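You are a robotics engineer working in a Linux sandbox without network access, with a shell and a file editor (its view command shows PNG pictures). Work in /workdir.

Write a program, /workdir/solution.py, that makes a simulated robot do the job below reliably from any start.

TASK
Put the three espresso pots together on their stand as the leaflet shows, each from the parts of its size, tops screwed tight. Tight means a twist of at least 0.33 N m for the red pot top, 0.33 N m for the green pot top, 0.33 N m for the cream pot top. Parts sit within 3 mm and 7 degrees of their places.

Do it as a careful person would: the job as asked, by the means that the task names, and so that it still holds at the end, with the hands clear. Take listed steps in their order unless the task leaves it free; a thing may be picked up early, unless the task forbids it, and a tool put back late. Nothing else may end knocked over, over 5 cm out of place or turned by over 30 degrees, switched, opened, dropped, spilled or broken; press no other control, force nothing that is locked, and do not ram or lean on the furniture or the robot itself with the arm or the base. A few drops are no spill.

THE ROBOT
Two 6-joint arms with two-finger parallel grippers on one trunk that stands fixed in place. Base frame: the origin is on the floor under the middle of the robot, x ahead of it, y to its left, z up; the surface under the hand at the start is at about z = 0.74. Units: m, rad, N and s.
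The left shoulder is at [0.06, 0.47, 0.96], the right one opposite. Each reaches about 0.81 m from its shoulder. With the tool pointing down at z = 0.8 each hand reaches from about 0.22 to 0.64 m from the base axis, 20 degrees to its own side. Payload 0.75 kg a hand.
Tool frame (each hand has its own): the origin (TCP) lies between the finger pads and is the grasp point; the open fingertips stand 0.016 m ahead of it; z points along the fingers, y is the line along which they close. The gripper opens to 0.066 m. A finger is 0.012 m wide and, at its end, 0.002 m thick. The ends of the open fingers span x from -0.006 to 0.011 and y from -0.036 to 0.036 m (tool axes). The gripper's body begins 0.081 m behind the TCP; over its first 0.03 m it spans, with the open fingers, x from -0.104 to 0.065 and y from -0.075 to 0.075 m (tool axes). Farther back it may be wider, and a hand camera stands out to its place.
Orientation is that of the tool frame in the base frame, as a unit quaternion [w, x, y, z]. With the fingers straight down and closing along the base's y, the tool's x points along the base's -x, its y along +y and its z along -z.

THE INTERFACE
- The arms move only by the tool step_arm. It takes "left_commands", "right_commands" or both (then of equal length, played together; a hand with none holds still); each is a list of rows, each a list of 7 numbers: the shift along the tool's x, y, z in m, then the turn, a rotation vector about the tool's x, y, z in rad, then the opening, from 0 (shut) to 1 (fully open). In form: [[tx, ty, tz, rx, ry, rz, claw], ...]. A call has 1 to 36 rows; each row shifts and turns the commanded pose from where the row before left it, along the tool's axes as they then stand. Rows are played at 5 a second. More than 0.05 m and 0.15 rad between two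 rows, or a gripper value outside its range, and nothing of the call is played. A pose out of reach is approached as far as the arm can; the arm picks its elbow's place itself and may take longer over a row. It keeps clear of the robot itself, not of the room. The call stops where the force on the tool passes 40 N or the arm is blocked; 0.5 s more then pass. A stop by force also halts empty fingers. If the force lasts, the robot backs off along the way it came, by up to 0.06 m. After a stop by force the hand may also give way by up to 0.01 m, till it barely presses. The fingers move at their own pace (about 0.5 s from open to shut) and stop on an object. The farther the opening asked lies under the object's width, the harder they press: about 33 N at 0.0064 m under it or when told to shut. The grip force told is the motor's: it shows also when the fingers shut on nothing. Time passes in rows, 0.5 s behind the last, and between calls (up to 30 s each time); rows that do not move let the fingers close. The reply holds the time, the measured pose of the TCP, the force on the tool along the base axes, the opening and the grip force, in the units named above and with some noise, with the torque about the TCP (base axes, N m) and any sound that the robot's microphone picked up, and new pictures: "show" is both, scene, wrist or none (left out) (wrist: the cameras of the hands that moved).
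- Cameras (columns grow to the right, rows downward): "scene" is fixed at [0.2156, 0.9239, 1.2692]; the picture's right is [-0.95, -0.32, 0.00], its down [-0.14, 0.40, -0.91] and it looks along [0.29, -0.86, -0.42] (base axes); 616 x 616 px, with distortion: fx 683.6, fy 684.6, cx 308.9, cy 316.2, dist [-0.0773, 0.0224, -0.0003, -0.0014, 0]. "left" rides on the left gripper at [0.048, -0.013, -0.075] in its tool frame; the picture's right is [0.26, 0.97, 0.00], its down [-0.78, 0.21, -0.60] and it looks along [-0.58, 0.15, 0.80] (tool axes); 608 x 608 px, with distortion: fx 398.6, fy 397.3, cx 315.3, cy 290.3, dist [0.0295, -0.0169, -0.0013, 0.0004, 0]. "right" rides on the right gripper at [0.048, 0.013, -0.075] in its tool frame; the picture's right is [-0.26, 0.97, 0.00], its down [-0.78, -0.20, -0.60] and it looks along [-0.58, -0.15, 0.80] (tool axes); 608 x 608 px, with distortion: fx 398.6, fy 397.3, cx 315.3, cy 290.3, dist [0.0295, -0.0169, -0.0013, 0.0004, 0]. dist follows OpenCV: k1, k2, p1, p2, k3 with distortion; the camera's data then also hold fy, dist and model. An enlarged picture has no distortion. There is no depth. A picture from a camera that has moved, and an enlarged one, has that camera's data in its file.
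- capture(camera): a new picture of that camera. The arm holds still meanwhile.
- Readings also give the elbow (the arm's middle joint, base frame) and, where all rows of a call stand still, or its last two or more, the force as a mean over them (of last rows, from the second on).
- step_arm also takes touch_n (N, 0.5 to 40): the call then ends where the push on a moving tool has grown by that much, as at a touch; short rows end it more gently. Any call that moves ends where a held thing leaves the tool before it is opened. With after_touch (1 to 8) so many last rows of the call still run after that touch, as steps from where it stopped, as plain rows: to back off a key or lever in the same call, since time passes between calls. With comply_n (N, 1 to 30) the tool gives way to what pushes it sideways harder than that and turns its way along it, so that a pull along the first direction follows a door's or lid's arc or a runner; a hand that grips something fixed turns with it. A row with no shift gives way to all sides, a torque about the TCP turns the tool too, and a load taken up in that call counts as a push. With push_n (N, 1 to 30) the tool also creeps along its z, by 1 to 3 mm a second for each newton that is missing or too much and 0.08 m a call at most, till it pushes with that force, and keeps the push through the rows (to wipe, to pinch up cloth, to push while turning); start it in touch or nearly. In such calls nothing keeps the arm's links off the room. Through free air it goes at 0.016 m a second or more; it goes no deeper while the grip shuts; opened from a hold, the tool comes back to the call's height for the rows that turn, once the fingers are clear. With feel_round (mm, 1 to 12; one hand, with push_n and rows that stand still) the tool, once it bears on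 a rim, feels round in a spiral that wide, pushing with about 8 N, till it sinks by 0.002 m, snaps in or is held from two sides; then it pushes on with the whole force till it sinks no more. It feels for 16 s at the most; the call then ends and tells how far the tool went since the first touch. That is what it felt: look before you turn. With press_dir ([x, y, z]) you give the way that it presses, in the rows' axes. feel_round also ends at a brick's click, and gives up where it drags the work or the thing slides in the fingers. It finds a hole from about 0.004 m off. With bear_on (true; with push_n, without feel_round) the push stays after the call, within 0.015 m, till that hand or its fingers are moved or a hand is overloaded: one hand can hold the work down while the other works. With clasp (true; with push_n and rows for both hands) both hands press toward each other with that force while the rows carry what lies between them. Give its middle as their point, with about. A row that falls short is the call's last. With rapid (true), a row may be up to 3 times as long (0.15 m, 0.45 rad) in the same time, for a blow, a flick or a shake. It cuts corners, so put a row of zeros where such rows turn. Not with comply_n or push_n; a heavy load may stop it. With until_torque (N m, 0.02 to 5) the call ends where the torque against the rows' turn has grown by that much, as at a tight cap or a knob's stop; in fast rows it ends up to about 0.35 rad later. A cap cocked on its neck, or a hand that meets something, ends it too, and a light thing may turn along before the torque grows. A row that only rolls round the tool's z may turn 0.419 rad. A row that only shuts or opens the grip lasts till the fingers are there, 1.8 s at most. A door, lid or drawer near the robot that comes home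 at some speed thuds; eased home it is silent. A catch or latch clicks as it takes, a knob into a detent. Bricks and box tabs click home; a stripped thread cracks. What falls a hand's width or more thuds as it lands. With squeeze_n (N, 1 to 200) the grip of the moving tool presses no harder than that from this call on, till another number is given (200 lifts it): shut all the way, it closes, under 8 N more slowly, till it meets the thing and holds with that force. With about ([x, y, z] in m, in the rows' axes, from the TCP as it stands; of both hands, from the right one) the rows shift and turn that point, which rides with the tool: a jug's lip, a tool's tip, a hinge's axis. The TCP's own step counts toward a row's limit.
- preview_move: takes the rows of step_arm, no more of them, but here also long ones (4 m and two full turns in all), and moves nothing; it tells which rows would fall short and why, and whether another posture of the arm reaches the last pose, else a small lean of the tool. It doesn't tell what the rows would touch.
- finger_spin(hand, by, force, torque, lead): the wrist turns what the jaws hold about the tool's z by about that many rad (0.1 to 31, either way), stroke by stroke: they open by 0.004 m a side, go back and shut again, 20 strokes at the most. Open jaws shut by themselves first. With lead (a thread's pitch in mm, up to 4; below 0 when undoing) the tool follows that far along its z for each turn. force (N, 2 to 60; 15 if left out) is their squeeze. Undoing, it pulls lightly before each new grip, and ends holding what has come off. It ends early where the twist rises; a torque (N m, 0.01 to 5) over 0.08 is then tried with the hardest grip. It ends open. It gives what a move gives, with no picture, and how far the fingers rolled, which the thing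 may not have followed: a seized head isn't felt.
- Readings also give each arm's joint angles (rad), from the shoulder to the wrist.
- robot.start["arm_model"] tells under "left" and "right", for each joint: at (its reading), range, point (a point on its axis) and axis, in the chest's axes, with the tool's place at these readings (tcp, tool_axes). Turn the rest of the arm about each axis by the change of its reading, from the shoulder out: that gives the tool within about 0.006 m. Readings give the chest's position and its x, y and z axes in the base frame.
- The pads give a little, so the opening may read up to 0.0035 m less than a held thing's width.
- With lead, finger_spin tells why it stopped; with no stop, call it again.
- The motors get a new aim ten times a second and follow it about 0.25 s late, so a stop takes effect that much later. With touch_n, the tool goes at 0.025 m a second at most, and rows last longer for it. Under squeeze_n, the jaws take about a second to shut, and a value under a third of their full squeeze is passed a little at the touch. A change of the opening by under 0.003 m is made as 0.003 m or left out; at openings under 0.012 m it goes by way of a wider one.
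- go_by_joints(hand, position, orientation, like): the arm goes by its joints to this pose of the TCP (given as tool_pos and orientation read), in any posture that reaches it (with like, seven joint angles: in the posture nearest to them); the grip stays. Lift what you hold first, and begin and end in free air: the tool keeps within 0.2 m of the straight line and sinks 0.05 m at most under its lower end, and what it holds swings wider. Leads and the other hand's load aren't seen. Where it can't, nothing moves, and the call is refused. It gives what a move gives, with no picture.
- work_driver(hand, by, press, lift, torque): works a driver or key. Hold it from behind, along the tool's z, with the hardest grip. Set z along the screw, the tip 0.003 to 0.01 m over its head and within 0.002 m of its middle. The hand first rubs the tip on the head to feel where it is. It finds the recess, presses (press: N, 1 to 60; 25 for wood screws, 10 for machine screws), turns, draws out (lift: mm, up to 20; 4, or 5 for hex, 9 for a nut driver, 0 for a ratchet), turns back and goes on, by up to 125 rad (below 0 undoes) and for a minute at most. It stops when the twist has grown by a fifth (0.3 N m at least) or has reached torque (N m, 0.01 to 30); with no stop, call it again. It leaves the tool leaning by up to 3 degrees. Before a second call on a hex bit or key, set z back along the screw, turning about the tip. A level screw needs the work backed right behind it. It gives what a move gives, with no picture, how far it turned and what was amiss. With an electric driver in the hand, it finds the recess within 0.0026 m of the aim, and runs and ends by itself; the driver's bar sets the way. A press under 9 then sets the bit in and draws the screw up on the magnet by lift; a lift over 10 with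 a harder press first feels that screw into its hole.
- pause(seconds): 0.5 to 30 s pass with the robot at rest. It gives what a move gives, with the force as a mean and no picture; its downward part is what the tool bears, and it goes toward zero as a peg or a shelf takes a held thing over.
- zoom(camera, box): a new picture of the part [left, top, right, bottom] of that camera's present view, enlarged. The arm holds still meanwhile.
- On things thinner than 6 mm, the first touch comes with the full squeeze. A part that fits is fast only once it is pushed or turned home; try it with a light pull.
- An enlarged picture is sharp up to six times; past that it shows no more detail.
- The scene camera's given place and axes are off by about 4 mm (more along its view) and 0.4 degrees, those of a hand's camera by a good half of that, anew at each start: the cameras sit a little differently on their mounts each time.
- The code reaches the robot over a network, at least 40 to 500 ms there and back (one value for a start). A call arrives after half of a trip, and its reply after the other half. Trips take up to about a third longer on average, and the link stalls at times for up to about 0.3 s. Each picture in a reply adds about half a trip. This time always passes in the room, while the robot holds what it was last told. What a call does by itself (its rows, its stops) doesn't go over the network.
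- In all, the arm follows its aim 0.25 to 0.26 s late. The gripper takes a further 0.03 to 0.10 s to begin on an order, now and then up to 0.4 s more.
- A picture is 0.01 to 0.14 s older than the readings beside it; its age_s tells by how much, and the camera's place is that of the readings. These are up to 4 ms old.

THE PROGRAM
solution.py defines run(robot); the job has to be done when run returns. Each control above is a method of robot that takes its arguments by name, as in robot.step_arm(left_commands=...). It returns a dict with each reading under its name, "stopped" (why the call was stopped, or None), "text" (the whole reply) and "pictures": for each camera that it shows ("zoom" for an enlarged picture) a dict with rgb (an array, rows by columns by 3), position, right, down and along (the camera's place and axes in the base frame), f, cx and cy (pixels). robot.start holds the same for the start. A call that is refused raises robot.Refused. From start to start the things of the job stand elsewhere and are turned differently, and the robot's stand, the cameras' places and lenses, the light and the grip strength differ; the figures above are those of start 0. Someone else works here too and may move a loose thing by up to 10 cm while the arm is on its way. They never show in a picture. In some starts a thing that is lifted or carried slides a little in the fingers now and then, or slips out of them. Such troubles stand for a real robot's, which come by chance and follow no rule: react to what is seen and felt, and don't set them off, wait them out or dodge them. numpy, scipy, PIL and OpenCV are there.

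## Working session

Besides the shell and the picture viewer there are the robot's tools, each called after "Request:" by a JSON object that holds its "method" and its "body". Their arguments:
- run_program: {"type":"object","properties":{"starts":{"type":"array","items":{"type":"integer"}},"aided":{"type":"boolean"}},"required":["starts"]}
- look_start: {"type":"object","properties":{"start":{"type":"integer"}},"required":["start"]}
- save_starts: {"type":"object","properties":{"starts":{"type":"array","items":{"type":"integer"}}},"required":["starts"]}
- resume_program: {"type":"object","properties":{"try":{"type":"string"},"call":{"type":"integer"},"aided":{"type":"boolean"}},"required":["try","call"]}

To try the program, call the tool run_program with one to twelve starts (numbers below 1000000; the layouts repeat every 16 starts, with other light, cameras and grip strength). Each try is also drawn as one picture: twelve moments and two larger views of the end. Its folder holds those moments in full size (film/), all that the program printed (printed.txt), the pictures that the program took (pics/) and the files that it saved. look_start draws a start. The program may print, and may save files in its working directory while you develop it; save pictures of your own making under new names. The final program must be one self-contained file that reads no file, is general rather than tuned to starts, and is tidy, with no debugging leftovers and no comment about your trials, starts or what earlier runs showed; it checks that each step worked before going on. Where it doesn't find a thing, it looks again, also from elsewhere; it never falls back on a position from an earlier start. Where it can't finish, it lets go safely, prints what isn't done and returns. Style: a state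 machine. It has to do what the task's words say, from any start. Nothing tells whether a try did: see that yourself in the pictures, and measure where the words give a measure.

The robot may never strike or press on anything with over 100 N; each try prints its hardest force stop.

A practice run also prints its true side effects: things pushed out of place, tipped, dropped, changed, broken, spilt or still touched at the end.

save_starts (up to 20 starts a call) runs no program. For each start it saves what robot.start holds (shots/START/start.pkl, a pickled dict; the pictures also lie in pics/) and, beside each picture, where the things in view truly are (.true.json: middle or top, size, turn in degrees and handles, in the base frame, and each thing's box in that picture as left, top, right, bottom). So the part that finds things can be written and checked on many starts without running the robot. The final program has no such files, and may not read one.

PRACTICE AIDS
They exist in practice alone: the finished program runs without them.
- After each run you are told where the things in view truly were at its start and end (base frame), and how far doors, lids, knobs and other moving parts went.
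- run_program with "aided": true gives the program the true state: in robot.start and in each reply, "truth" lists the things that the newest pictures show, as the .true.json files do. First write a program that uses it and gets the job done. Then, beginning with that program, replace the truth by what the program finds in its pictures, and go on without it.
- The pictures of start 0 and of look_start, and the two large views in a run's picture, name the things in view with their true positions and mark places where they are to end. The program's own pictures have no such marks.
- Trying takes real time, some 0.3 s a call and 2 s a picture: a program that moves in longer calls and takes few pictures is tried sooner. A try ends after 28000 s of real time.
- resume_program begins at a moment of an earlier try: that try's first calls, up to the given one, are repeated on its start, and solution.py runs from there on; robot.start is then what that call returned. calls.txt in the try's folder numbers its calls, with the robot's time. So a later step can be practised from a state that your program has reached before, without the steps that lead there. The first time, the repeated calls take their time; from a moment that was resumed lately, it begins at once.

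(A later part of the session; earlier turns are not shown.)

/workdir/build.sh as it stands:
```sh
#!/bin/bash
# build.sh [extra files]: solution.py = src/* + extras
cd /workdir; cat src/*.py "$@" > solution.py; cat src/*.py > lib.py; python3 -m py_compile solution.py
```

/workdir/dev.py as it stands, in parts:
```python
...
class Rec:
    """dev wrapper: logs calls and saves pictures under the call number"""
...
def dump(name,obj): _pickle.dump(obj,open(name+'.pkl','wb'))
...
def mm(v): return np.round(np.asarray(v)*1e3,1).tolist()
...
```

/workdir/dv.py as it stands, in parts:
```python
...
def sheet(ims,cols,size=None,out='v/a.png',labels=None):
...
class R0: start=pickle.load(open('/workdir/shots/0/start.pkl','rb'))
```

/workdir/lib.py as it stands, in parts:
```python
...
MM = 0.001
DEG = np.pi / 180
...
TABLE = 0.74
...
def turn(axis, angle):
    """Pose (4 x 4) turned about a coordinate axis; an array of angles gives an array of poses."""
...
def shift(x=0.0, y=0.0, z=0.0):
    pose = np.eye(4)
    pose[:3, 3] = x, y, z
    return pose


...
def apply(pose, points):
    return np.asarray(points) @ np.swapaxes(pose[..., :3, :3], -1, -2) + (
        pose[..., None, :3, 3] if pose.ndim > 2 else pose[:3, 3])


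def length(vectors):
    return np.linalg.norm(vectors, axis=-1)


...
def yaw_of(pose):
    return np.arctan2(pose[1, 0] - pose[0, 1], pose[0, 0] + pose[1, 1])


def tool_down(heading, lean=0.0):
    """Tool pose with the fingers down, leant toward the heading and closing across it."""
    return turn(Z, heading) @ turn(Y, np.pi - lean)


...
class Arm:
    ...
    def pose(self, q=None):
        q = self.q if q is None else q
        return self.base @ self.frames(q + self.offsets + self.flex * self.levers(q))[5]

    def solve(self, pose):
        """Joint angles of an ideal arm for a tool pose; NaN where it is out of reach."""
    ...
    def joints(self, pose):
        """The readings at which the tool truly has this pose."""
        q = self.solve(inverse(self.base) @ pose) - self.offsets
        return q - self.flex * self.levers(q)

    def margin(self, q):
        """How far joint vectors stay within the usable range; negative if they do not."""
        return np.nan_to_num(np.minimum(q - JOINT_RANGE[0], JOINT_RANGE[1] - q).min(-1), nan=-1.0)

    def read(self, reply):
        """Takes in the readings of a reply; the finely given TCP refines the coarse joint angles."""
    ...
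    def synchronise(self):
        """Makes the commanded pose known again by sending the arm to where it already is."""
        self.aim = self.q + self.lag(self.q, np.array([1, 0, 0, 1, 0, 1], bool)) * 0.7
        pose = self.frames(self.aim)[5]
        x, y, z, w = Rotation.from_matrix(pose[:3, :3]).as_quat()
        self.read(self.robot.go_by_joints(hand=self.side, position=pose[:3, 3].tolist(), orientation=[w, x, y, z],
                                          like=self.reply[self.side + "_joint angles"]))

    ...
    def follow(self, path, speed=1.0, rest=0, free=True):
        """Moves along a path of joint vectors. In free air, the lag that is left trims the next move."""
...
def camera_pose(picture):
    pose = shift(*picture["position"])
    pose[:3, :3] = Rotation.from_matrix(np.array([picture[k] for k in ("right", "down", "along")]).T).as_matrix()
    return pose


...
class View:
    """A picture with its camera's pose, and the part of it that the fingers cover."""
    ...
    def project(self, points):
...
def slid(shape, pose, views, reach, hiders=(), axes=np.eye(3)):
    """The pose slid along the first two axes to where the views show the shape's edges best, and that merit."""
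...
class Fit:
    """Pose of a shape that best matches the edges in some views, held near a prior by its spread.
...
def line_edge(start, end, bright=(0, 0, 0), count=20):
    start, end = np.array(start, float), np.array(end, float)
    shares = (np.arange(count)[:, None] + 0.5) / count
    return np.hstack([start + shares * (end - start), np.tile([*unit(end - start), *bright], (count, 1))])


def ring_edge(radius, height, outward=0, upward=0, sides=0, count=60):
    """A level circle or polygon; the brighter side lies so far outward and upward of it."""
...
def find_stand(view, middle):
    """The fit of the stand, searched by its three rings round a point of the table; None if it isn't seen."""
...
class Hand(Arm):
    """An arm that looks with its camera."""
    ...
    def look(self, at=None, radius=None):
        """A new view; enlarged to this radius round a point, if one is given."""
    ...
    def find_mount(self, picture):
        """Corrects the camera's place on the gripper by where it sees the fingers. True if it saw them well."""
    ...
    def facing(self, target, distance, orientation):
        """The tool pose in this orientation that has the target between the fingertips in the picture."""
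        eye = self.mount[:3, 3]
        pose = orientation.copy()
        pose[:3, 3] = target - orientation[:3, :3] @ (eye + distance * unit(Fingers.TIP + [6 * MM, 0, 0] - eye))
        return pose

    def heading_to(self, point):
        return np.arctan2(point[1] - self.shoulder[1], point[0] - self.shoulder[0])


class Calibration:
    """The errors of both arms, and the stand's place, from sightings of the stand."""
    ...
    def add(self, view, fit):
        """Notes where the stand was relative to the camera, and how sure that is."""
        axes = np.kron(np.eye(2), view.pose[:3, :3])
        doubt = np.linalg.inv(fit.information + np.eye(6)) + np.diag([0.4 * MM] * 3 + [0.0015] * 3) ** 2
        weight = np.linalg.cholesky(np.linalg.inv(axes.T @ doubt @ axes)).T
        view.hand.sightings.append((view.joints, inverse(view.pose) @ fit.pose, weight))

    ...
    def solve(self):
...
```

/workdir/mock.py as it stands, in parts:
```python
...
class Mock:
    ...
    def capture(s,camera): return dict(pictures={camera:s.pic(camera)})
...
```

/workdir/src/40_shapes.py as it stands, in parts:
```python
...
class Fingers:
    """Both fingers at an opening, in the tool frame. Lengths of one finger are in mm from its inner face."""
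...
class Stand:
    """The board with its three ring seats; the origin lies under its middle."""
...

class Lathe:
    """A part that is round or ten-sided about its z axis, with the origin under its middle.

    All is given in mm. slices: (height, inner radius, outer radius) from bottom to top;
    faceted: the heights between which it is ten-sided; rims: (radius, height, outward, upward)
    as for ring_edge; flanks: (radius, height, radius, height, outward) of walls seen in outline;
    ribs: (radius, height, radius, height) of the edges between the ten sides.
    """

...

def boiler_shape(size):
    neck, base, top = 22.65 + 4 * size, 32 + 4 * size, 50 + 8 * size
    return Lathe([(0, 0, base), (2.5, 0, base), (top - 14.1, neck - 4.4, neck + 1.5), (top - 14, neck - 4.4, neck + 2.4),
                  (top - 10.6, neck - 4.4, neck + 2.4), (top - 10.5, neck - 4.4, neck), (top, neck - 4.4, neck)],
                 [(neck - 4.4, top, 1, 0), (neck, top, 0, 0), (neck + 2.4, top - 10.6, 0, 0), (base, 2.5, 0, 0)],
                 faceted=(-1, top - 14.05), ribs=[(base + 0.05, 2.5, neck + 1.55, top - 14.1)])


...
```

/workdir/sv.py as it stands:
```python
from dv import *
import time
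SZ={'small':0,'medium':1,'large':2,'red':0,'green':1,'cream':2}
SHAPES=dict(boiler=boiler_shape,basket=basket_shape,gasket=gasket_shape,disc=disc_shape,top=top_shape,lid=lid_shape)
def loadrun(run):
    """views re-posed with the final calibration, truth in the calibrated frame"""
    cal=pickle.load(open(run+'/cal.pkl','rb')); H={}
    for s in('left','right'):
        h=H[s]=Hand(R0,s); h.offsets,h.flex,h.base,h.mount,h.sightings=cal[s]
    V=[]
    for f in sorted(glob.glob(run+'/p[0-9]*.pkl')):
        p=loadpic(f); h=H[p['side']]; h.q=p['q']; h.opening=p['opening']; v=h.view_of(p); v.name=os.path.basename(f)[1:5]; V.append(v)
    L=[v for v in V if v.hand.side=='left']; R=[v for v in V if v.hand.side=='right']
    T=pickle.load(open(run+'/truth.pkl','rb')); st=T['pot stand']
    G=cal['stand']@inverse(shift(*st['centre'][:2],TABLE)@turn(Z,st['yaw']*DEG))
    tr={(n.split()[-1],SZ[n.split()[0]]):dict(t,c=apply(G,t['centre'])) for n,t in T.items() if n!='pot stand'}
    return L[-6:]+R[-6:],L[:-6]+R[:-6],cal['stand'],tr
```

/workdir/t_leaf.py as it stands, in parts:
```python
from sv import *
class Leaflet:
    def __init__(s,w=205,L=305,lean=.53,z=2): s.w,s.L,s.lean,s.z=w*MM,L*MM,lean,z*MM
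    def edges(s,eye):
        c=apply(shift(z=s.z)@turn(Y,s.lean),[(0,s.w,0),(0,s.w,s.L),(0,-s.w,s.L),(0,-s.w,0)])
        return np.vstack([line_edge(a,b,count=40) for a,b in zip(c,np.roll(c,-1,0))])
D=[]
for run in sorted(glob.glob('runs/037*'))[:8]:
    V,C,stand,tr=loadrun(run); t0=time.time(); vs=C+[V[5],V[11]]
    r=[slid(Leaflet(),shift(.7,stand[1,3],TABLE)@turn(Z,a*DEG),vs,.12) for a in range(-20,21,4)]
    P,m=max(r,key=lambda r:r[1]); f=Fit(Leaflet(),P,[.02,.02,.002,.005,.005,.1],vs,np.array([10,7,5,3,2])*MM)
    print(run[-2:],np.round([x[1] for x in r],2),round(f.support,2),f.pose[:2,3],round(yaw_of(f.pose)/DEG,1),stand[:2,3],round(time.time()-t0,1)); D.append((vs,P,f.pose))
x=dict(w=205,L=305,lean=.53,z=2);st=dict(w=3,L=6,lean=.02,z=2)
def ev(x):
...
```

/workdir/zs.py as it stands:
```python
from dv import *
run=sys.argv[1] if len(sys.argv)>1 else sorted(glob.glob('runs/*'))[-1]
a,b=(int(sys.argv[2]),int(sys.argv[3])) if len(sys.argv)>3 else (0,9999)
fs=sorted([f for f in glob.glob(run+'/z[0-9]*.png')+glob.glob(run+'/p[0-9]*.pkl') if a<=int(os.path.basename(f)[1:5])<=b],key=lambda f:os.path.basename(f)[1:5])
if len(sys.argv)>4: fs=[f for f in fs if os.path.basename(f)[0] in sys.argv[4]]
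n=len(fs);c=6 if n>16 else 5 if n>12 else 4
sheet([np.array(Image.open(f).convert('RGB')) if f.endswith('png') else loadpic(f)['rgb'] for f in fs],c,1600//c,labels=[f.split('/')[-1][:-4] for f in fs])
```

```bash
cd /workdir && for r in 034 035 036; do echo "== $r"; awk '/^def run\(/,0' runs/${r}_start0/solution.py | cut -c1-260; done
```

```text
== 034
def run(robot):
    robot=Rec(robot); s=restore(robot,'030_start0/ck0461.pkl'); robot.scene=s.scene
    P=s.parts; h,o=s.hands; k=2; b=P['top',k]; bo=P['boiler',k]; c=bo.pose[:3,3]; H=b.shape.height
    b.pose=shift(*c)@shift(z=bo.shape.height-.003)@turn(Z,yaw_of(h.pose()@b.grip))
    lean=.68; half=.42; az=h.heading_to(c); pt=hub(lean); h.claw=.036/FULL_OPENING
    rim=apply(b.pose,[0,0,H])
    V=h.facing(rim-[0,0,.02],.15,tool_down(az,lean-.2)); h.glide(shift(z=.03)@h.pose(),speed=.5); s.go(h,V)
    f=s.measure(h,b,spread=(.003,.003,.003,.03,.03,.3)); print('top',f.support,mm(between(b.pose,f.pose))); b.pose=f.pose; rim=apply(b.pose,[0,0,H])
    G=spread_pose(rim,az+half,lean); print(h.joints(G),h.joints(spread_pose(rim,az,lean)))
    h.glide(shift(z=.035)@G,speed=.7); h.settle(shift(z=.025)@G,pt,across=.001,along=.006,tries=3); h.glide(G,speed=.2); h.settle(G,pt,across=.001,along=.002,tries=3); rep(h,'in',G,pt)
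    s.rim=rim; checkpoint(robot,s)
    def arc(a,b_): return h.joints(np.array([spread_pose(rim,az+x,lean) for x in np.linspace(a,b_,9)]))
    for n in range(3):
        h.grip(.066,rest=1); rep(h,'spread',G,pt); s.watch(o,c+[0,0,.07],.1)
        q=h.joints(G)
        for F in(10,20):
            h.send([q+h.lag(q,h.rising)+h.trim+strain(h,q,pt,F)]*2); rep(h,'press',G,pt)
        s.watch(o,c+[0,0,.07],.1)
        for a,b_ in((half,0),(0,-half)):
            loaded(h,arc(a,b_),pt,20); rep(h,'turn',spread_pose(rim,az+b_,lean),pt); s.watch(o,c+[0,0,.07],.1)
        q=arc(-half,-half)[0]; h.send([q+h.lag(q,h.rising)+h.trim]*2); rep(h,'relieved',spread_pose(rim,az-half,lean),pt)
        h.grip(.036,rest=1); h.follow(arc(-half,half),rest=1); rep(h,'back',G,pt); h.settle(G,pt,across=.001,along=.002,tries=3); rep(h,'in',G,pt)
    checkpoint(robot,s)
== 035
def run(robot):
    robot=Rec(robot); s=restore(robot,'034_start0/ck0470.pkl'); robot.scene=s.scene
    P=s.parts; h,o=s.hands; k=2; b=P['top',k]; bo=P['boiler',k]; c=bo.pose[:3,3]; H=b.shape.height
    lean=.68; half=.42; az=h.heading_to(c); pt=hub(lean); rim=s.rim
    def arc(a,b_): return h.joints(np.array([spread_pose(rim,az+x,lean) for x in np.linspace(a,b_,9)]))
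    def rp(t,G):
        r=h.reply; e=h.aim-h.q-h.lag(h.q,h.rising)-h.trim
        print(t,robot.n,'off',mm(-h.miss(G,pt)[:3]),np.round(-h.miss(G,pt)[3:]*1e3).astype(int).tolist(),'e',np.round(e*1e3).astype(int).tolist(),'Fz',r['left_force'][2],'Tz',r['left_wrist_torque'][2],'op',mm(h.opening))
    for n in range(6):
        G=spread_pose(rim,az+half,lean); q=h.joints(G)
        h.claw=.052/FULL_OPENING; h.send([q+h.lag(q,h.rising)+h.trim+strain(h,q,pt,F) for F in(0,0,5,10)])
        h.claw=.058/FULL_OPENING; h.send([q+h.lag(q,h.rising)+h.trim+strain(h,q,pt,F) for F in(18,24,24)]); rp('press',G)
        s.watch(o,c+[0,0,.07],.1)
        loaded(h,arc(half,-half),pt,24); rp('turn',spread_pose(rim,az-half,lean)); s.watch(o,c+[0,0,.07],.1)
        q=arc(-half,-half)[0]; h.claw=.052/FULL_OPENING; h.send([q+h.lag(q,h.rising)+h.trim+strain(h,q,pt,F) for F in(12,0,0)])
        h.grip(.034,rest=1); rp('free',spread_pose(rim,az-half,lean))
        h.follow(arc(-half,half),rest=1); h.settle(G,pt,across=.001,along=.002,tries=2); rp('in',G)
    s.watch(o,c+[0,0,.07],.1)
    checkpoint(robot,s)
== 036
def run(robot):
    robot=Rec(robot); s=restore(robot,'034_start0/ck0470.pkl'); robot.scene=s.scene
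    P=s.parts; h,o=s.hands; k=2; b=P['top',k]; bo=P['boiler',k]; c=bo.pose[:3,3]; H=b.shape.height
    lean=.85; half=.42; az=h.heading_to(c); pt=hub(lean); rim=s.rim.copy()
    def arc(a,b_): return h.joints(np.array([spread_pose(rim,az+x,lean) for x in np.linspace(a,b_,9)]))
    def rp(t,G):
        r=h.reply; e=h.aim-h.q-h.lag(h.q,h.rising)-h.trim
        print(t,robot.n,'off',mm(-h.miss(G,pt)[:3]),np.round(-h.miss(G,pt)[3:]*1e3).astype(int).tolist(),'e',np.round(e*1e3).astype(int).tolist(),'F %.0f %.0f'%(np.hypot(*r['left_force'][:2]),r['left_force'][2]),'Tz',r['left_wrist_torque'][2],'op',mm(h.opening
    G=spread_pose(rim,az+half,lean); print(h.joints(G)); h.glide(G,speed=.4); h.settle(G,pt,across=.001,along=.002,tries=3)
    for n in range(22):
        rim[2]=s.rim[2]-min(.006,.00036*n)
        G=spread_pose(rim,az+half,lean); q=h.joints(G); Fp=14 if n<13 else 22
        try:
            h.claw=.051/FULL_OPENING; h.send([q+h.lag(q,h.rising)+h.trim+strain(h,q,pt,F) for F in(0,0,4,8)])
            h.claw=.057/FULL_OPENING; h.send([q+h.lag(q,h.rising)+h.trim+strain(h,q,pt,F) for F in(12,Fp)])
            if n%4==0: rp('press',G)
            loaded(h,arc(half,-half),pt,Fp); rp('turn %d'%n,spread_pose(rim,az-half,lean))
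            if n%2==0 or n>14: s.watch(o,c+[0,0,.07],.1)
            q=arc(-half,-half)[0]; h.claw=.051/FULL_OPENING; h.send([q+h.lag(q,h.rising)+h.trim+strain(h,q,pt,F) for F in(8,0)])
        except Trouble as e: print(n,'stop')
        h.grip(.034,rest=1)
        h.follow(np.vstack([h.q,arc(-half,half)]),rest=1); h.settle(G,pt,across=.001,along=.002,tries=2)
    s.watch(o,c+[0,0,.07],.1)
    checkpoint(robot,s)
```

```bash
cd /workdir && python3 -c "
from dv import *
ims=[np.array(Image.open(f'shots/{i}/pics/000_scene.png').convert('RGB')) for i in (5,8,11,14)]
sheet(ims,2,700,labels=[5,8,11,14])
"
```

```text
(no output)
```

View /workdir/v/a.png

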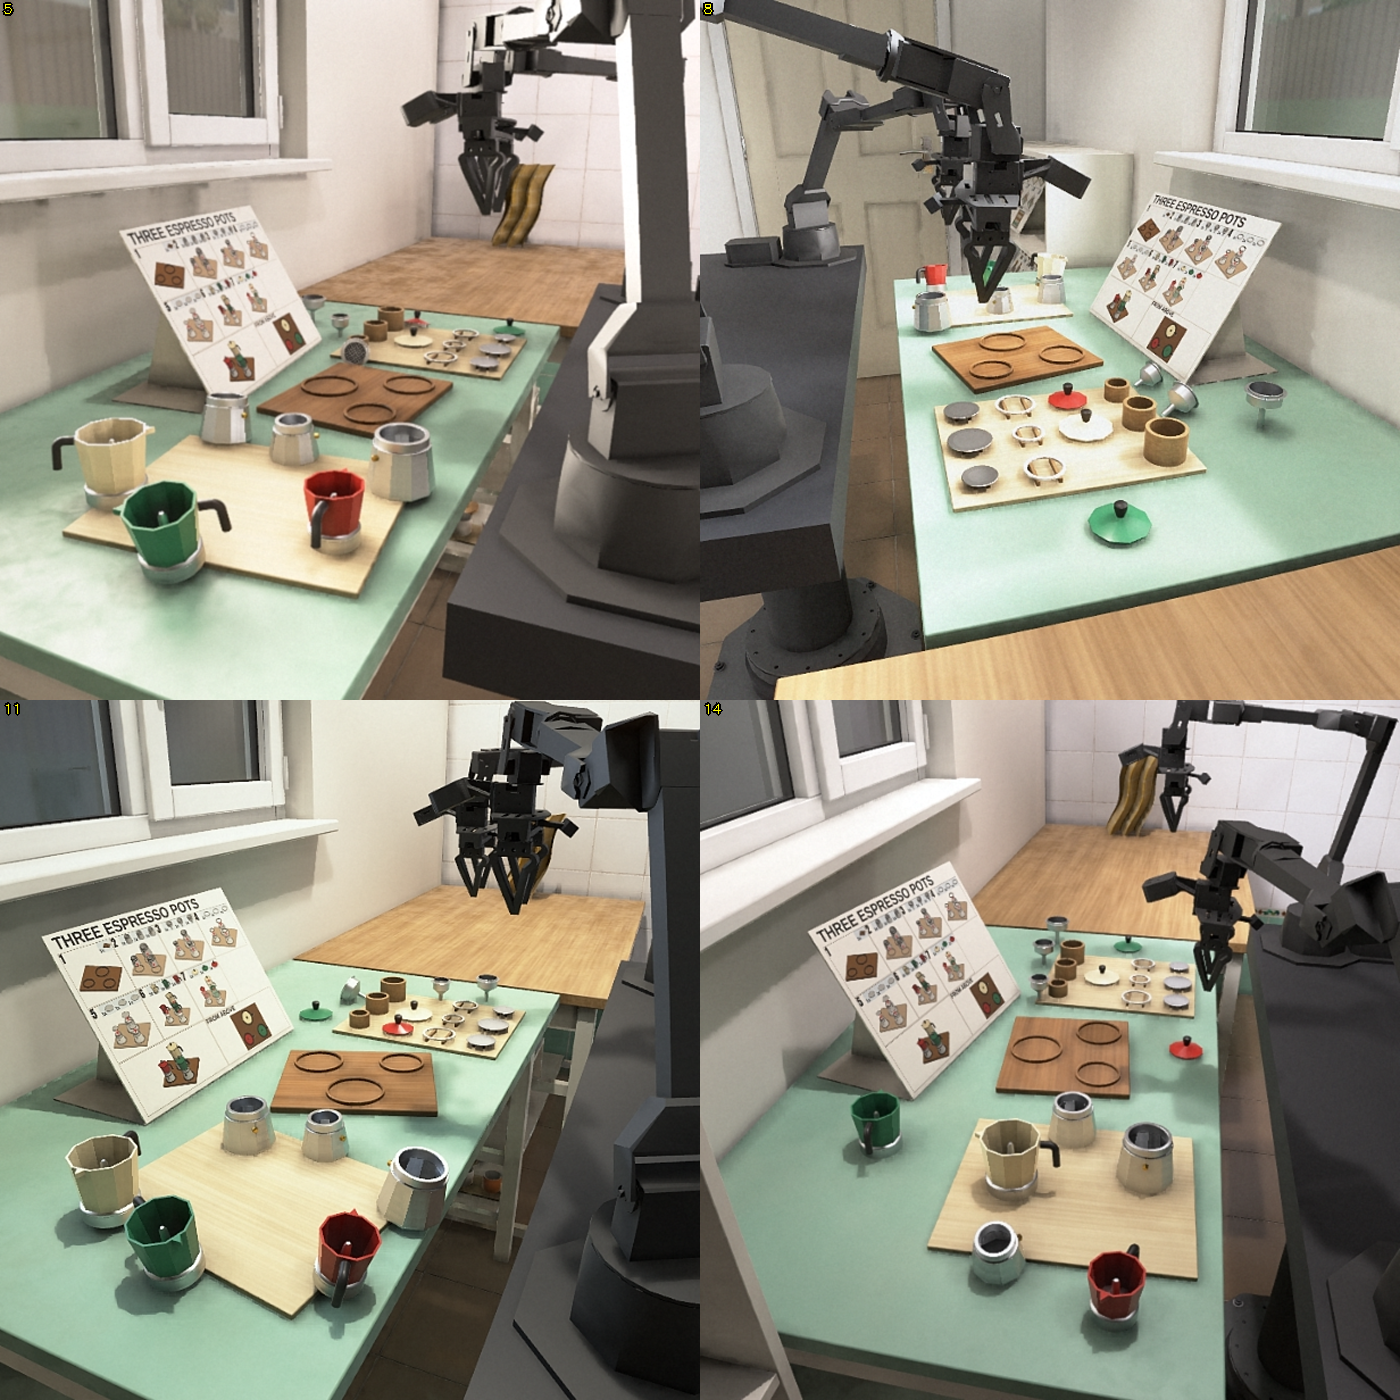

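```bash
cd /workdir && for r in 029 030; do echo "== $r"; awk '/^def run\(/,0' runs/${r}_start0/solution.py | cut -c1-240; cut -c1-200 runs/${r}_start0/printed.txt | head -24; done
```

```text
== 029
def run(robot):
    robot=Rec(robot); s=restore(robot,'017_start0/ck0354.pkl'); robot.scene=s.scene
    P=s.parts; h,o=s.hands; s.park(o); s.park(h)
    for k,(x,y,yaw) in enumerate([(.380,.393,179),(.508,.337,90),(.620,.401,-68)]):
        b=P['top',k]=Part('top',k,shift(x,y,.748)@turn(Z,yaw*DEG+.314)); H=b.shape.height
        c=apply(b.pose,[0,0,H]); az=h.heading_to(c)
        V=h.facing(c,.16,tool_down(az,0)); s.go(h,shift(z=.05)@V,0); h.glide(V,rest=1)
        f=s.measure(h,b); b.pose=f.pose; print('top',f.support,mm(b.pose[:3,3]))
        opts=[]
        for facet in(0,1,2,3,5,6,7,8):
            for flip in(1,-1):
                g=wall_grip(k,facet,.58,flip); G=b.pose@g
                d=wrapped(np.arctan2(G[1,2],G[0,2])-az)
                m=min(h.margin(h.joints(shift(z=z)@G)) for z in(0,.05,.12))
                near=-(G[:3,3]-c)@[np.cos(az),np.sin(az),0]
                if m>.05 and near>0: opts.append((abs(abs(d)-.7),facet,flip,d,m))
        _,facet,flip,d,m=min(opts); print(facet,flip,d,m)
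        g=wall_grip(k,facet,.58,flip); G=b.pose@g; h.claw=.016/FULL_OPENING
        s.go(h,shift(z=.08)@G,0); h.glide(shift(z=.025)@G,speed=.4); h.settle(shift(z=.022)@G,Fingers.TIP,across=.001,along=.002)
        h.glide(G,speed=.2); h.settle(G,Fingers.TIP,across=.001,along=.001)
        try: h.grip(0,rest=1,squeeze_n=200)
        except Trouble as e: print(e)
        rep(h,'gripped',G,Fingers.TIP); b.grip=inverse(G)@b.pose; s.held(h,b,h.look(),(.002,.002,.002,.05,.05,.05))
        h.glide(shift(z=.02)@G,speed=.3); h.glide(shift(z=.1)@G,rest=1); scenezoom(robot,apply(b.pose,[0,0,H+.08]),.09)
        s.held(h,b,h.look(),(.002,.002,.002,.05,.05,.05))
        h.glide(shift(z=.12,y=.06)@G); h.glide(shift(z=.1)@G); h.read(robot.pause(seconds=15))
        s.held(h,b,h.look(),(.002,.002,.002,.05,.05,.05))
        if k==2: break
        G=s.tool_for(h,b,b.pose,np.arctan2(-G[0,1],G[1,1])); h.glide(shift(z=.01)@G,speed=.4); h.sink(G,b.grip[:3,3]); h.grip(.016,rest=1); h.glide(shift(z=.03)@G,speed=.3); h.glide(shift(z=.1)@G)
    checkpoint(robot,s)
top 0.3927000848978335 [381.1, 392.3, 750.0]
0 1 -0.5012773736209977 0.139143733400858
gripped 373 off [0.7, 0.5, -0.6] [-2, -6, -7] w [0.16, -0.35, -0.84, -0.01, -0.24, 0.09] F [1.1, 0.3, 1.7] Tz -0.1 op 4.2
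  held 374 sup 0.51 [1.7, -0.7, -1.6, -13.7, 10.7, -9.7] tilt 0.6 open 4.2
  held 378 sup 0.58 [-0.3, 0.1, -0.6, -9.3, -2.2, 1.0] tilt 0.9 open 4.2
  held 382 sup 0.59 [-0.2, 0.2, -0.0, -5.6, -2.3, -0.9] tilt 0.9 open 4.2
top 0.5146936289177965 [508.4, 336.2, 750.3]
0 -1 0.7293445673789627 0.3133982866043641
gripped 400 off [-0.4, -0.7, -0.6] [1, 2, -4] w [0.02, -0.01, 0.48, -0.02, 0.05, 0.0] F [-0.4, 2.3, 6.5] Tz -0.07 op 3.6
  held 401 sup 0.48 [-1.1, -1.8, -0.6, 43.2, -10.4, -0.5] tilt 2.0 open 3.6
  held 405 sup 0.47 [-0.6, -1.2, -0.1, 14.4, -4.0, -12.2] tilt 2.8 open 3.4
  held 409 sup 0.48 [-0.2, -0.4, -0.0, 4.3, -1.9, -3.4] tilt 3.4 open 3.4
top 0.4453336765601935 [619.4, 399.0, 750.7]
7 1 -0.5858581032936208 0.31471844651233005
gripped 428 off [-0.2, 0.2, -0.5] [3, 3, 8] w [0.46, 0.44, 0.14, -0.23, 0.08, -0.24] F [1.1, 0.0, 5.1] Tz -0.17 op 4.0
  held 429 sup 0.43 [-0.0, 0.0, -0.0, -6.8, -7.6, -3.1] tilt 0.3 open 4.0
  held 433 sup 0.47 [0.2, -0.4, -0.2, -1.6, 0.5, -10.8] tilt 0.6 open 4.0
  held 437 sup 0.47 [0.1, -0.2, -0.1, -3.6, -0.4, -8.1] tilt 0.6 open 4.0
== 030
def run(robot):
    robot=Rec(robot); s=restore(robot,'029_start0/ck0437.pkl'); robot.scene=s.scene
    P=s.parts; h,o=s.hands; k=2; b=P['top',k]; bo=P['boiler',k]; c=bo.pose[:3,3]; H=b.shape.height
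    side_watch(s,o,c+[0,0,.08])
    seat=shift(*bo.pose[:3,3])@shift(z=bo.shape.height-.003)
    az=h.heading_to(c)
    G=max((s.tool_for(h,b,seat,az+d) for d in np.arange(-2,2,.05)),key=lambda G:min(h.margin(h.joints(shift(z=z)@G)) for z in(0,.06))); hd=np.arctan2(-G[0,1],G[1,1])
    print(h.joints(G))
    s.go(h,shift(z=.07)@G,0); h.glide(shift(z=.025)@G,speed=.4,rest=1)
    s.held(h,b,h.look(),(.002,.002,.002,.05,.05,.05)); s.watch(o,c+[0,0,.09],.1); scenezoom(robot,c+[0,0,.09],.08)
    G=s.tool_for(h,b,seat,hd); p2=b.grip[:3,3]
    h.glide(shift(z=.016)@G,speed=.3); print(h.settle(shift(z=.015)@G,p2,across=.0005,along=.002)); rep(h,'above',G,p2); s.watch(o,c+[0,0,.07],.05); scenezoom(robot,c+[0,0,.09],.08); checkpoint(robot,s)
    print('left',mm(h.sink(G,p2))); rep(h,'down',G,p2); s.watch(o,c+[0,0,.07],.05); checkpoint(robot,s)
    h.grip(.016,rest=1); s.watch(o,c+[0,0,.07],.05); h.glide(shift(z=.03)@G,speed=.3); s.watch(o,c+[0,0,.07],.1); checkpoint(robot,s)
watch 1.05 0.3 [425.1, -169.0, 868.9]
[-0.8139  0.8577  0.8828 -0.1925  0.8849  0.6176]
  held 442 sup 0.50 [-0.1, -0.1, -0.2, -0.9, -4.0, -0.8] tilt 0.2 open 4.0
False
above 453 off [-0.5, 1.0, 10.3] [-4, 12, 3] w [0.0, 0.0, -0.0, 0.0, 0.0, -0.0] F [-12.2, 12.7, -1.5] Tz -0.09 op 4.0
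left 13.0
down 456 off [2.1, -1.9, 13.0] [-1, -10, -32] w [-17.34, 18.31, -6.16, -5.09, -4.81, -0.06] F [-14.1, 14.5, -1.2] Tz 0.04 op 4.0
```

```bash
cd /workdir && head -3 runs/034_start0/printed.txt | cut -c1-200; cat runs/030_start0/inch.txt | cut -c1-160; python3 zs.py runs/030_start0 0 9999 p
```

```text
top 0.4736542330535597 [-1.3, 1.5, 1.3, 6.0, 3.4, -46.4]
[-0.8936  0.9448  0.7325  0.4022  0.9268 -0.6106] [-0.8104  0.8732  0.87    0.0046  0.7557  0.0504]
in 470 off [-0.2, 0.2, 0.2] [1, -5, -8] w [0.0, 0.0, -0.0, 0.0, 0.0, -0.0] F [19.6, -23.8, -0.9] Tz 0.13 op 35.9
446 want [-0.5, -0.5, 0.2] got [0.1, 0.1, -0.5] dq [0.0, 0.0, 0.0, -2.9, 0.0, 0.0] [3.1, -1.4, 4.1]
447 want [-0.6, -0.6, 0.8] got [-0.3, 0.1, -0.5] dq [0.0, 0.0, 0.0, -3.4, 0.0, 0.0] [-4.1, 3.8, 1.4]
448 want [-0.3, -0.7, 1.3] got [-2.2, -0.8, -2.7] dq [0.0, 0.0, 0.0, -3.9, 0.0, 8.6] [-11.8, 12.5, -0.4]
449 want [1.9, 0.1, 4.0] got [1.2, 0.2, 0.3] dq [0.0, 0.0, 0.0, 7.6, -5.4, 0.0] [-7.8, 7.7, 0.4]
450 want [0.7, -0.0, 3.7] got [2.4, -1.2, 0.8] dq [0.0, 0.0, 0.0, 0.0, 0.0, 14.4] [4.7, -5.0, 3.4]
451 want [-1.7, 1.1, 2.9] got [-0.6, 1.4, -0.8] dq [0.0, 0.0, 0.0, 0.0, 9.4, -18.2] [-10.7, 11.2, -1.4]
452 want [-1.2, -0.3, 3.7] got [-3.2, 0.6, -1.4] dq [0.0, 0.0, 0.0, -5.2, 0.0, -10.6] [-16.4, 15.7, -2.4]
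453 want [2.0, -0.9, 5.2] got [1.5, 0.1, 0.5] dq [0.0, 0.0, -15.6, 5.7, 0.0, 0.0] [-12.2, 12.7, -1.5]
456 want [0.5, -1.0, -3.0] got [2.6, -2.9, 2.7] dq [0.0, 5.4, 0.0, -8.0, 0.0, 46.9] [-14.1, 14.5, -1.2]
```

View /workdir/v/a.png

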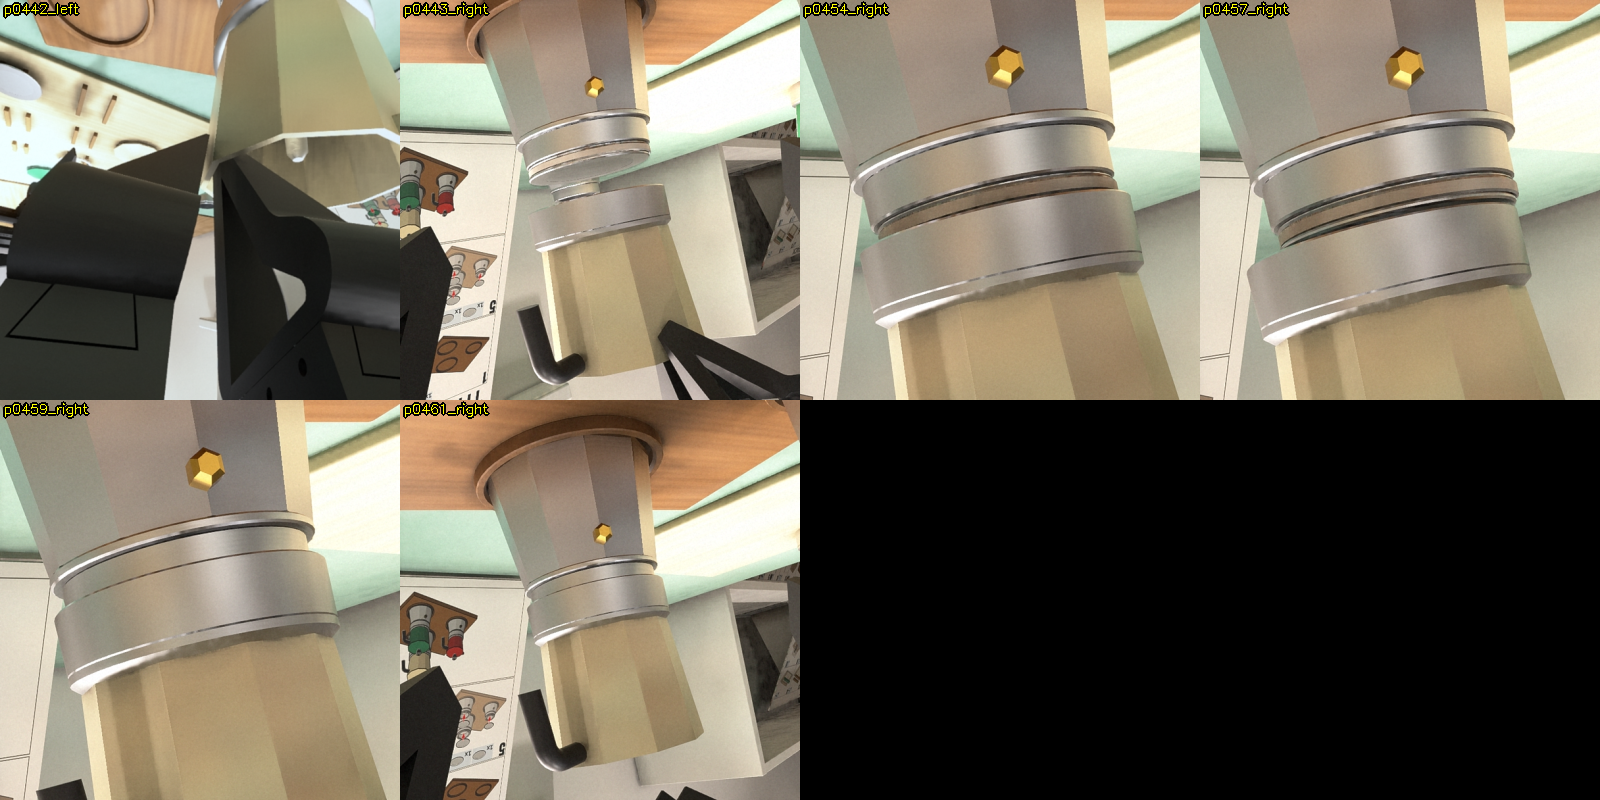

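```bash
cd /workdir && python3 - <<'EOF'
s=open('src/40_shapes.py').read()
i=s.index('def boiler_shape')
open('/tmp/oldshapes.py','w').write(s[i:])
s=s[:i].rstrip()+'\n'
s=s.replace('''class Lathe:''','''class Leaflet:
    """The leaning card; the origin lies under the middle of its lower edge."""

    FACE = shift(z=4 * MM) @ turn(Y, 30 * DEG)
    HALF_WIDTH, HEIGHT = 211 * MM, 300 * MM

    def edges(self, eye):
        corners = apply(self.FACE, np.array([(0, 1, 1), (0, 1, 0), (0, -1, 0), (0, -1, 1)]) * [0, self.HALF_WIDTH, self.HEIGHT])
        return np.vstack([line_edge(a, b, count=40) for a, b in zip(corners, corners[1:])])


class Lathe:''')
open('src/40_shapes.py','w').write(s)
EOF
cat > src/42_parts.py <<'EOF'


# ---------------------------------------------------------------- the parts

SIZES = ("small", "medium", "large")
SPINS = np.arange(20) * np.pi / 10

# Colours, as the ranges of log(red / green) and log(blue / green).
METAL = (-0.04, 0.08), (-0.12, 0.04)
RED = (0.6, 5.0), (-0.8, 0.5)
GREEN = (-1.5, -0.25), (-0.6, -0.15)
CREAM = (0.0, 0.2), (-0.42, -0.06)
BROWN = (0.22, 0.45), (-0.7, -0.38)


class Part:
    """A thing on the table. Lengths in the class attributes are in mm.

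    LIFTS: the heights over the table at which it may stand. LYING: its tilt when it lies on its side.
    LEAST: the support from which a fit counts as a find. PATCH: where its colour is taken, as shares
    of its first rim. SQUEEZE: the grip in N. ENTRY: the height over its place at which it is still free.
    """

    LIFTS, LYING, LEAST, PATCH, COLOURS = (0, 4, 8, 12), None, 0.4, (0.4, 0.7), (METAL,) * 3
    SQUEEZE, ENTRY, PITCHES = 10, 8, np.arange(-0.5, 0.95, 0.1)

    def __init__(self, size):
        self.size, self.name = size, f"{SIZES[size]} {type(self).__name__.lower()}"
        self.pose, self.placed, self.attempts = None, False, 0
        self.shape = self.form(4 * size, 8 * size)
        self.middle = np.array([0, 0, self.shape.height * 0.7])

    def likeness(self, colours):
        """How well some pixels agree with this part's colour, from 0 to 1."""
        red, green, blue = np.median(colours, 0) + 1
        hue, (low, high) = np.log([red / green, blue / green]), np.transpose(self.COLOURS[self.size])
        return np.exp(-0.5 * (length(hue - np.clip(hue, low, high)) / 0.08) ** 2)

    def patch(self):
        radius, height = self.shape.rims[0][:2]
        return np.vstack([ring_edge(radius * share * MM, height * MM, count=16)[:, :3] for share in self.PATCH])

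    def grasps(self, pitch):
        """Tool poses in the part's frame: the fingers on both sides of it, their tips at a depth under its top."""
        height = self.shape.height - self.depth + 3 * MM * abs(np.sin(pitch))
        return turn(Z, SPINS) @ shift(z=height) @ tool_down(0, pitch) @ shift(*-Fingers.TIP)


class Boiler(Part):
    LYING, SQUEEZE, ENTRY = 101 * DEG, 20, 9

    def form(self, wider, taller):
        neck, base, top = 22.65 + wider, 32 + wider, 50 + taller
        self.width, self.depth = 2 * neck * MM, 8 * MM
        return Lathe([(0, 0, base), (2.5, 0, base), (top - 14.1, neck - 4.4, neck + 1.5), (top - 14, neck - 4.4, neck + 2.4),
                      (top - 10.6, neck - 4.4, neck + 2.4), (top - 10.5, neck - 4.4, neck), (top, neck - 4.4, neck)],
                     [(neck - 4.4, top, 1, 0), (neck, top, 0, 0), (neck + 2.4, top - 10.6, 0, 0), (base, 2.5, 0, 0)],
                     faceted=(-1, top - 14.05), ribs=[(base + 0.05, 2.5, neck + 1.55, top - 14.1)])


class Basket(Part):
    LIFTS, LYING, LEAST, SQUEEZE = (0, 8, 11), 67 * DEG, 0.45, 8

    def form(self, wider, taller):
        flange, cup, top = 22 + wider, 17 + wider, 46 + taller
        floor, neck = top - 17 - wider / 2, top - 29 - wider * 0.75
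        self.width, self.depth = 2 * flange * MM, 7 * MM
        return Lathe([(0, 0, 4.5), (neck, 0, 4.5), (floor, 0, cup), (floor + 0.1, cup - 1.2, cup), (top - 4.6, cup - 1.2, cup),
                      (top - 4.5, cup - 1.2, flange), (top - 3.5, cup - 1.2, flange), (top - 3.4, cup - 1.2, cup),
                      (top, cup - 1.2, cup)],
                     [(cup - 1.2, top, 1, 0), (flange, top - 3.5, 0, 0), (cup, floor, 0, 0)],
                     [(4.5, 0, 4.5, neck, 0), (4.5, neck, cup, floor, 0), (cup, floor, cup, top - 5, 0)])


class Gasket(Part):
    LIFTS, LEAST, PATCH = (0, 8, 15), 0.45, (0.91,)

    def form(self, wider, taller):
        outer = 22.5 + wider
        self.width, self.depth = 4.5 * MM, 2.7 * MM
        return Lathe([(0, outer - 4.5, outer), (3.5, outer - 4.5, outer)], [(outer, 3.5, -1, 0), (outer - 4.5, 3.5, 1, 0)])

    def grasps(self, pitch):
        """It is taken by its wall, so that it stays round."""
        wall = self.shape.radius - self.width / 2
        return np.vstack([super(Gasket, self).grasps(pitch) @ shift(y=side * wall) for side in (1, -1)])


class Disc(Part):
    LIFTS, LEAST, SQUEEZE = (0, 8, 15), 0.55, 8

    def form(self, wider, taller):
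        outer = 22.5 + wider
        self.width, self.depth = 2 * outer * MM, 4.5 * MM
        return Lathe([(0, 0, outer - 7.5), (2.9, 0, outer - 7.5), (3, 0, outer), (4, 0, outer)], [(outer - 0.15, 4, 0, 0)])


class Top(Part):
    """Its frame is turned so that the handle is at the middle of the last side."""

    LYING, COLOURS, SQUEEZE, ENTRY = 86 * DEG, (RED, GREEN, CREAM), 200, 13
    HANDLE = -np.pi / 10

    def form(self, wider, taller):
        rim, waist, collar, top = 31.6 + wider, 25 + wider, 27.2 + wider, 62 + taller
        self.width, self.depth, self.slope = 2.6 * MM, 14 * MM, np.arctan2(rim - waist, top - 16.5)
        return Lathe([(0, 0, collar), (14.5, 0, collar), (16.4, 0, waist), (16.5, waist - 2.6, waist), (top, rim - 2.6, rim)],
                     [(rim, top, 0, 0), (rim - 2.6, top, 1, 0), (collar, 0.3, 0, 0), (waist, 16.7, 0, 0)],
                     faceted=(16, top + 1), ribs=[(waist + 0.05, 17, rim + 0.05, top)])

    def grasps(self, pitch):
        """It is too wide for the gripper, and is taken by a side that has neither handle nor spout."""
        wall = (self.shape.radius - self.width / 2) * np.cos(np.pi / 10) - self.depth * np.tan(self.slope)
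        sides = turn(Z, self.HANDLE + np.array([1, 2, 3, 4, 6, 7, 8, 9]) * np.pi / 5)
        return np.vstack([sides @ shift(wall, 0, self.shape.height - self.depth) @ turn(Y, self.slope) @ turn(Z, way * np.pi / 2)
                          @ shift(x=8 * MM * np.sin(pitch)) @ tool_down(0, pitch) @ shift(*-Fingers.TIP) for way in (1, -1)])


class Lid(Part):
    LIFTS, LEAST, PATCH, COLOURS, SQUEEZE = (0, 4, 8), 0.45, (0.55, 0.8), (RED, GREEN, CREAM), 20

    def form(self, wider, taller):
        rim = 31 + wider
        self.width, self.depth = 15 * MM, 12 * MM
        return Lathe([(0, 0, rim - 4.5), (4.9, 0, rim - 4.5), (5, 0, rim), (8.3, 0, rim), (17, 0, 5.5), (31, 0, 7.6), (33, 0, 4)],
                     [(rim, 8.3, 0, 0), (7.6, 31, 1, 0)], [(5.5, 18, 7.6, 31, 1)], faceted=(4.95, 15))


class Cup(Part):
    """A holder on the tray: no part of a pot, but in the way."""

    LIFTS, LEAST, COLOURS = (8,), 0.5, (BROWN,) * 3

    def form(self, wider, taller):
        outer, top = 19.2 + wider, 27 + taller
        return Lathe([(0, outer - 4, outer), (top, outer - 4, outer)],
                     [(outer - 4, top, 1, 0), (outer, top, 0, 0), (outer, 0.3, 0, 0)], [(outer, 0, outer, top, 0)])


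STEPS = Boiler, Basket, Gasket, Disc, Top, Lid
EOF
cat > exp.py <<'EOF'
def run(robot):
    robot=Rec(robot); dump('truth',dict(robot.truth))
    p=robot.start['pictures']['scene']; f=find_stand(View(p,camera_pose(p)),np.array([.5,0,TABLE]))
    stand=shift(*f.pose[:2,3],TABLE)@turn(Z,yaw_of(f.pose))
    hands=[Hand(robot,s) for s in('left','right')]
    def go(h,P,rest=1): h.follow(np.linspace(h.q,h.joints(P),20),rest=rest)
    def park(h): go(h,shift(.3,-h.mirror*.47,1.03)@tool_down(0),0)
    for h in hands:
        h.synchronise(); park(h); h.find_mount(robot.capture(camera=h.side)['pictures'][h.side])
    cal=Calibration(hands,stand)
    for h in hands:
        az=h.heading_to(stand[:3,3])
        for k,(dist,lean,roll,side) in enumerate([(.33,0,0,0),(.25,.1,-1.,0),(.22,.4,-2.2,0),(.22,.35,0,.3),(.22,.8,0,0),(.22,.35,0,-.3),(.25,.1,1.,0),(.22,.4,2.2,0)]):
            for extra in np.arange(0,.9,.05):
                P=h.facing(cal.stand[:3,3],dist,tool_down(az,lean+extra)@turn(X,side)@turn(Z,roll))
                P[2,3]=max(P[2,3],.87)
                if h.margin(h.joints(P))>.08:break
            else: continue
            go(h,P); v=h.look()
            f=Fit(Stand(),slid(Stand(),cal.stand,[v],.06 if not h.sightings else .03)[0],[.02]*3+[.06]*3,[v],np.array([10,7,5,3,2,1.5])*MM)
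            if f.support>.45: cal.add(v,f);cal.solve()
            else: print('bad %.2f'%f.support)
        for dy,x in((.1,.42),(.3,.42),(.5,.42),(.5,.69),(.3,.69),(.1,.69)):
            c=np.array([x,-h.mirror*dy,TABLE]);az=h.heading_to(c)
            for lean in np.arange(-.25,.9,.05):
                P=h.facing(c,.38,tool_down(az*.6,lean))
                P=h.facing(c-P[:3,0]*.045,.38,tool_down(az*.6,lean))
                if h.margin(h.joints(P))>.08:break
            go(h,P);h.look()
        park(h)
    dump('cal',dict(stand=cal.stand,**{h.side:(h.offsets,h.flex,h.base,h.mount,h.sightings) for h in hands}))
EOF
./build.sh dev.py exp.py && python3 - <<'EOF'
from dv import *
for side in('left','right'):
    h=Hand(R0,side)
    for dy,x in((.1,.42),(.3,.42),(.5,.42),(.5,.69),(.3,.69),(.1,.69)):
        c=np.array([x,-h.mirror*dy,TABLE]);az=h.heading_to(c)
        for lean in np.arange(-.25,.9,.05):
            P=h.facing(c,.38,tool_down(az*.6,lean))
            P=h.facing(c-P[:3,0]*.045,.38,tool_down(az*.6,lean))
            if h.margin(h.joints(P))>.08:break
        v=View(h.lens,P@h.mount)
        print(side,x,dy,round(lean,2),P[:3,3],v.eye,v.project(c), v.project(c+[-.15,0,0]), v.project(c+[.12,0,0]))
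EOF
```

```text
left 0.42 0.1 -0.1 [0.38  0.083 1.016] [0.338 0.091 1.095] [335.585 154.075] [291.676 -74.379] [358.559 272.749]
left 0.42 0.3 -0.25 [0.424 0.264 1.017] [0.394 0.26  1.102] [335.585 154.075] [336.858 -70.295] [334.941 283.047]
left 0.42 0.5 -0.25 [0.435 0.467 1.017] [0.408 0.454 1.102] [335.585 154.075] [400.829 -56.826] [296.921 278.888]
left 0.69 0.5 0.1 [0.609 0.464 1.004] [0.554 0.45  1.075] [335.585 154.075] [412.993 -74.866] [299.968 259.303]
left 0.69 0.3 0.15 [0.591 0.282 1.   ] [0.531 0.279 1.067] [335.585 154.075] [369.563 -86.548] [320.754 259.256]
left 0.69 0.1 0.3 [0.553 0.11  0.983] [0.484 0.12  1.041] [335.585 154.075] [327.526 -81.928] [338.886 249.013]
right 0.42 0.1 -0.1 [ 0.379 -0.078  1.016] [ 0.338 -0.084  1.095] [286.835 153.495] [327.721 -75.5  ] [265.492 272.516]
right 0.42 0.3 -0.25 [ 0.425 -0.259  1.017] [ 0.395 -0.253  1.101] [286.835 153.495] [283.154 -71.05 ] [288.941 282.681]
right 0.42 0.5 -0.25 [ 0.437 -0.463  1.017] [ 0.411 -0.448  1.101] [286.835 153.495] [219.414 -57.213] [326.906 278.334]
right 0.69 0.5 0.1 [ 0.611 -0.46   1.005] [ 0.557 -0.444  1.075] [286.835 153.495] [205.588 -75.469] [324.319 258.831]
right 0.69 0.3 0.15 [ 0.592 -0.277  1.001] [ 0.532 -0.273  1.068] [286.835 153.495] [248.59  -87.456] [303.612 258.893]
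right 0.69 0.1 0.35 [ 0.542 -0.109  0.977] [ 0.471 -0.118  1.031] [286.835 153.495] [290.603 -79.558] [285.356 244.899]
```

```bash
cd /workdir && python3 - <<'EOF'
s=open('exp.py').read()
s=s.replace("((.1,.42),(.3,.42),(.5,.42),(.5,.69),(.3,.69),(.1,.69))","((.08,.39),(.3,.39),(.52,.39),(.46,.58),(.16,.58),(.1,.76),(.31,.76),(.52,.76))")
s=s.replace("                P=h.facing(c-P[:3,0]*.045,.38,tool_down(az*.6,lean))\n","")
open('exp.py','w').write(s)
s=open('sv.py').read()
s=s.replace("SHAPES=dict(boiler=boiler_shape,basket=basket_shape,gasket=gasket_shape,disc=disc_shape,top=top_shape,lid=lid_shape)\n","")
s=s.replace("L[-6:]+R[-6:],L[:-6]+R[:-6]","L[-8:]+R[-8:],L[:-8]+R[:-8]")
open('sv.py','w').write(s)
EOF
./build.sh dev.py exp.py; df -h /workdir | tail -1; du -sh runs
```

```text
/dev/vda        252G  2.7G   79G   4% /
1.1G	runs
```

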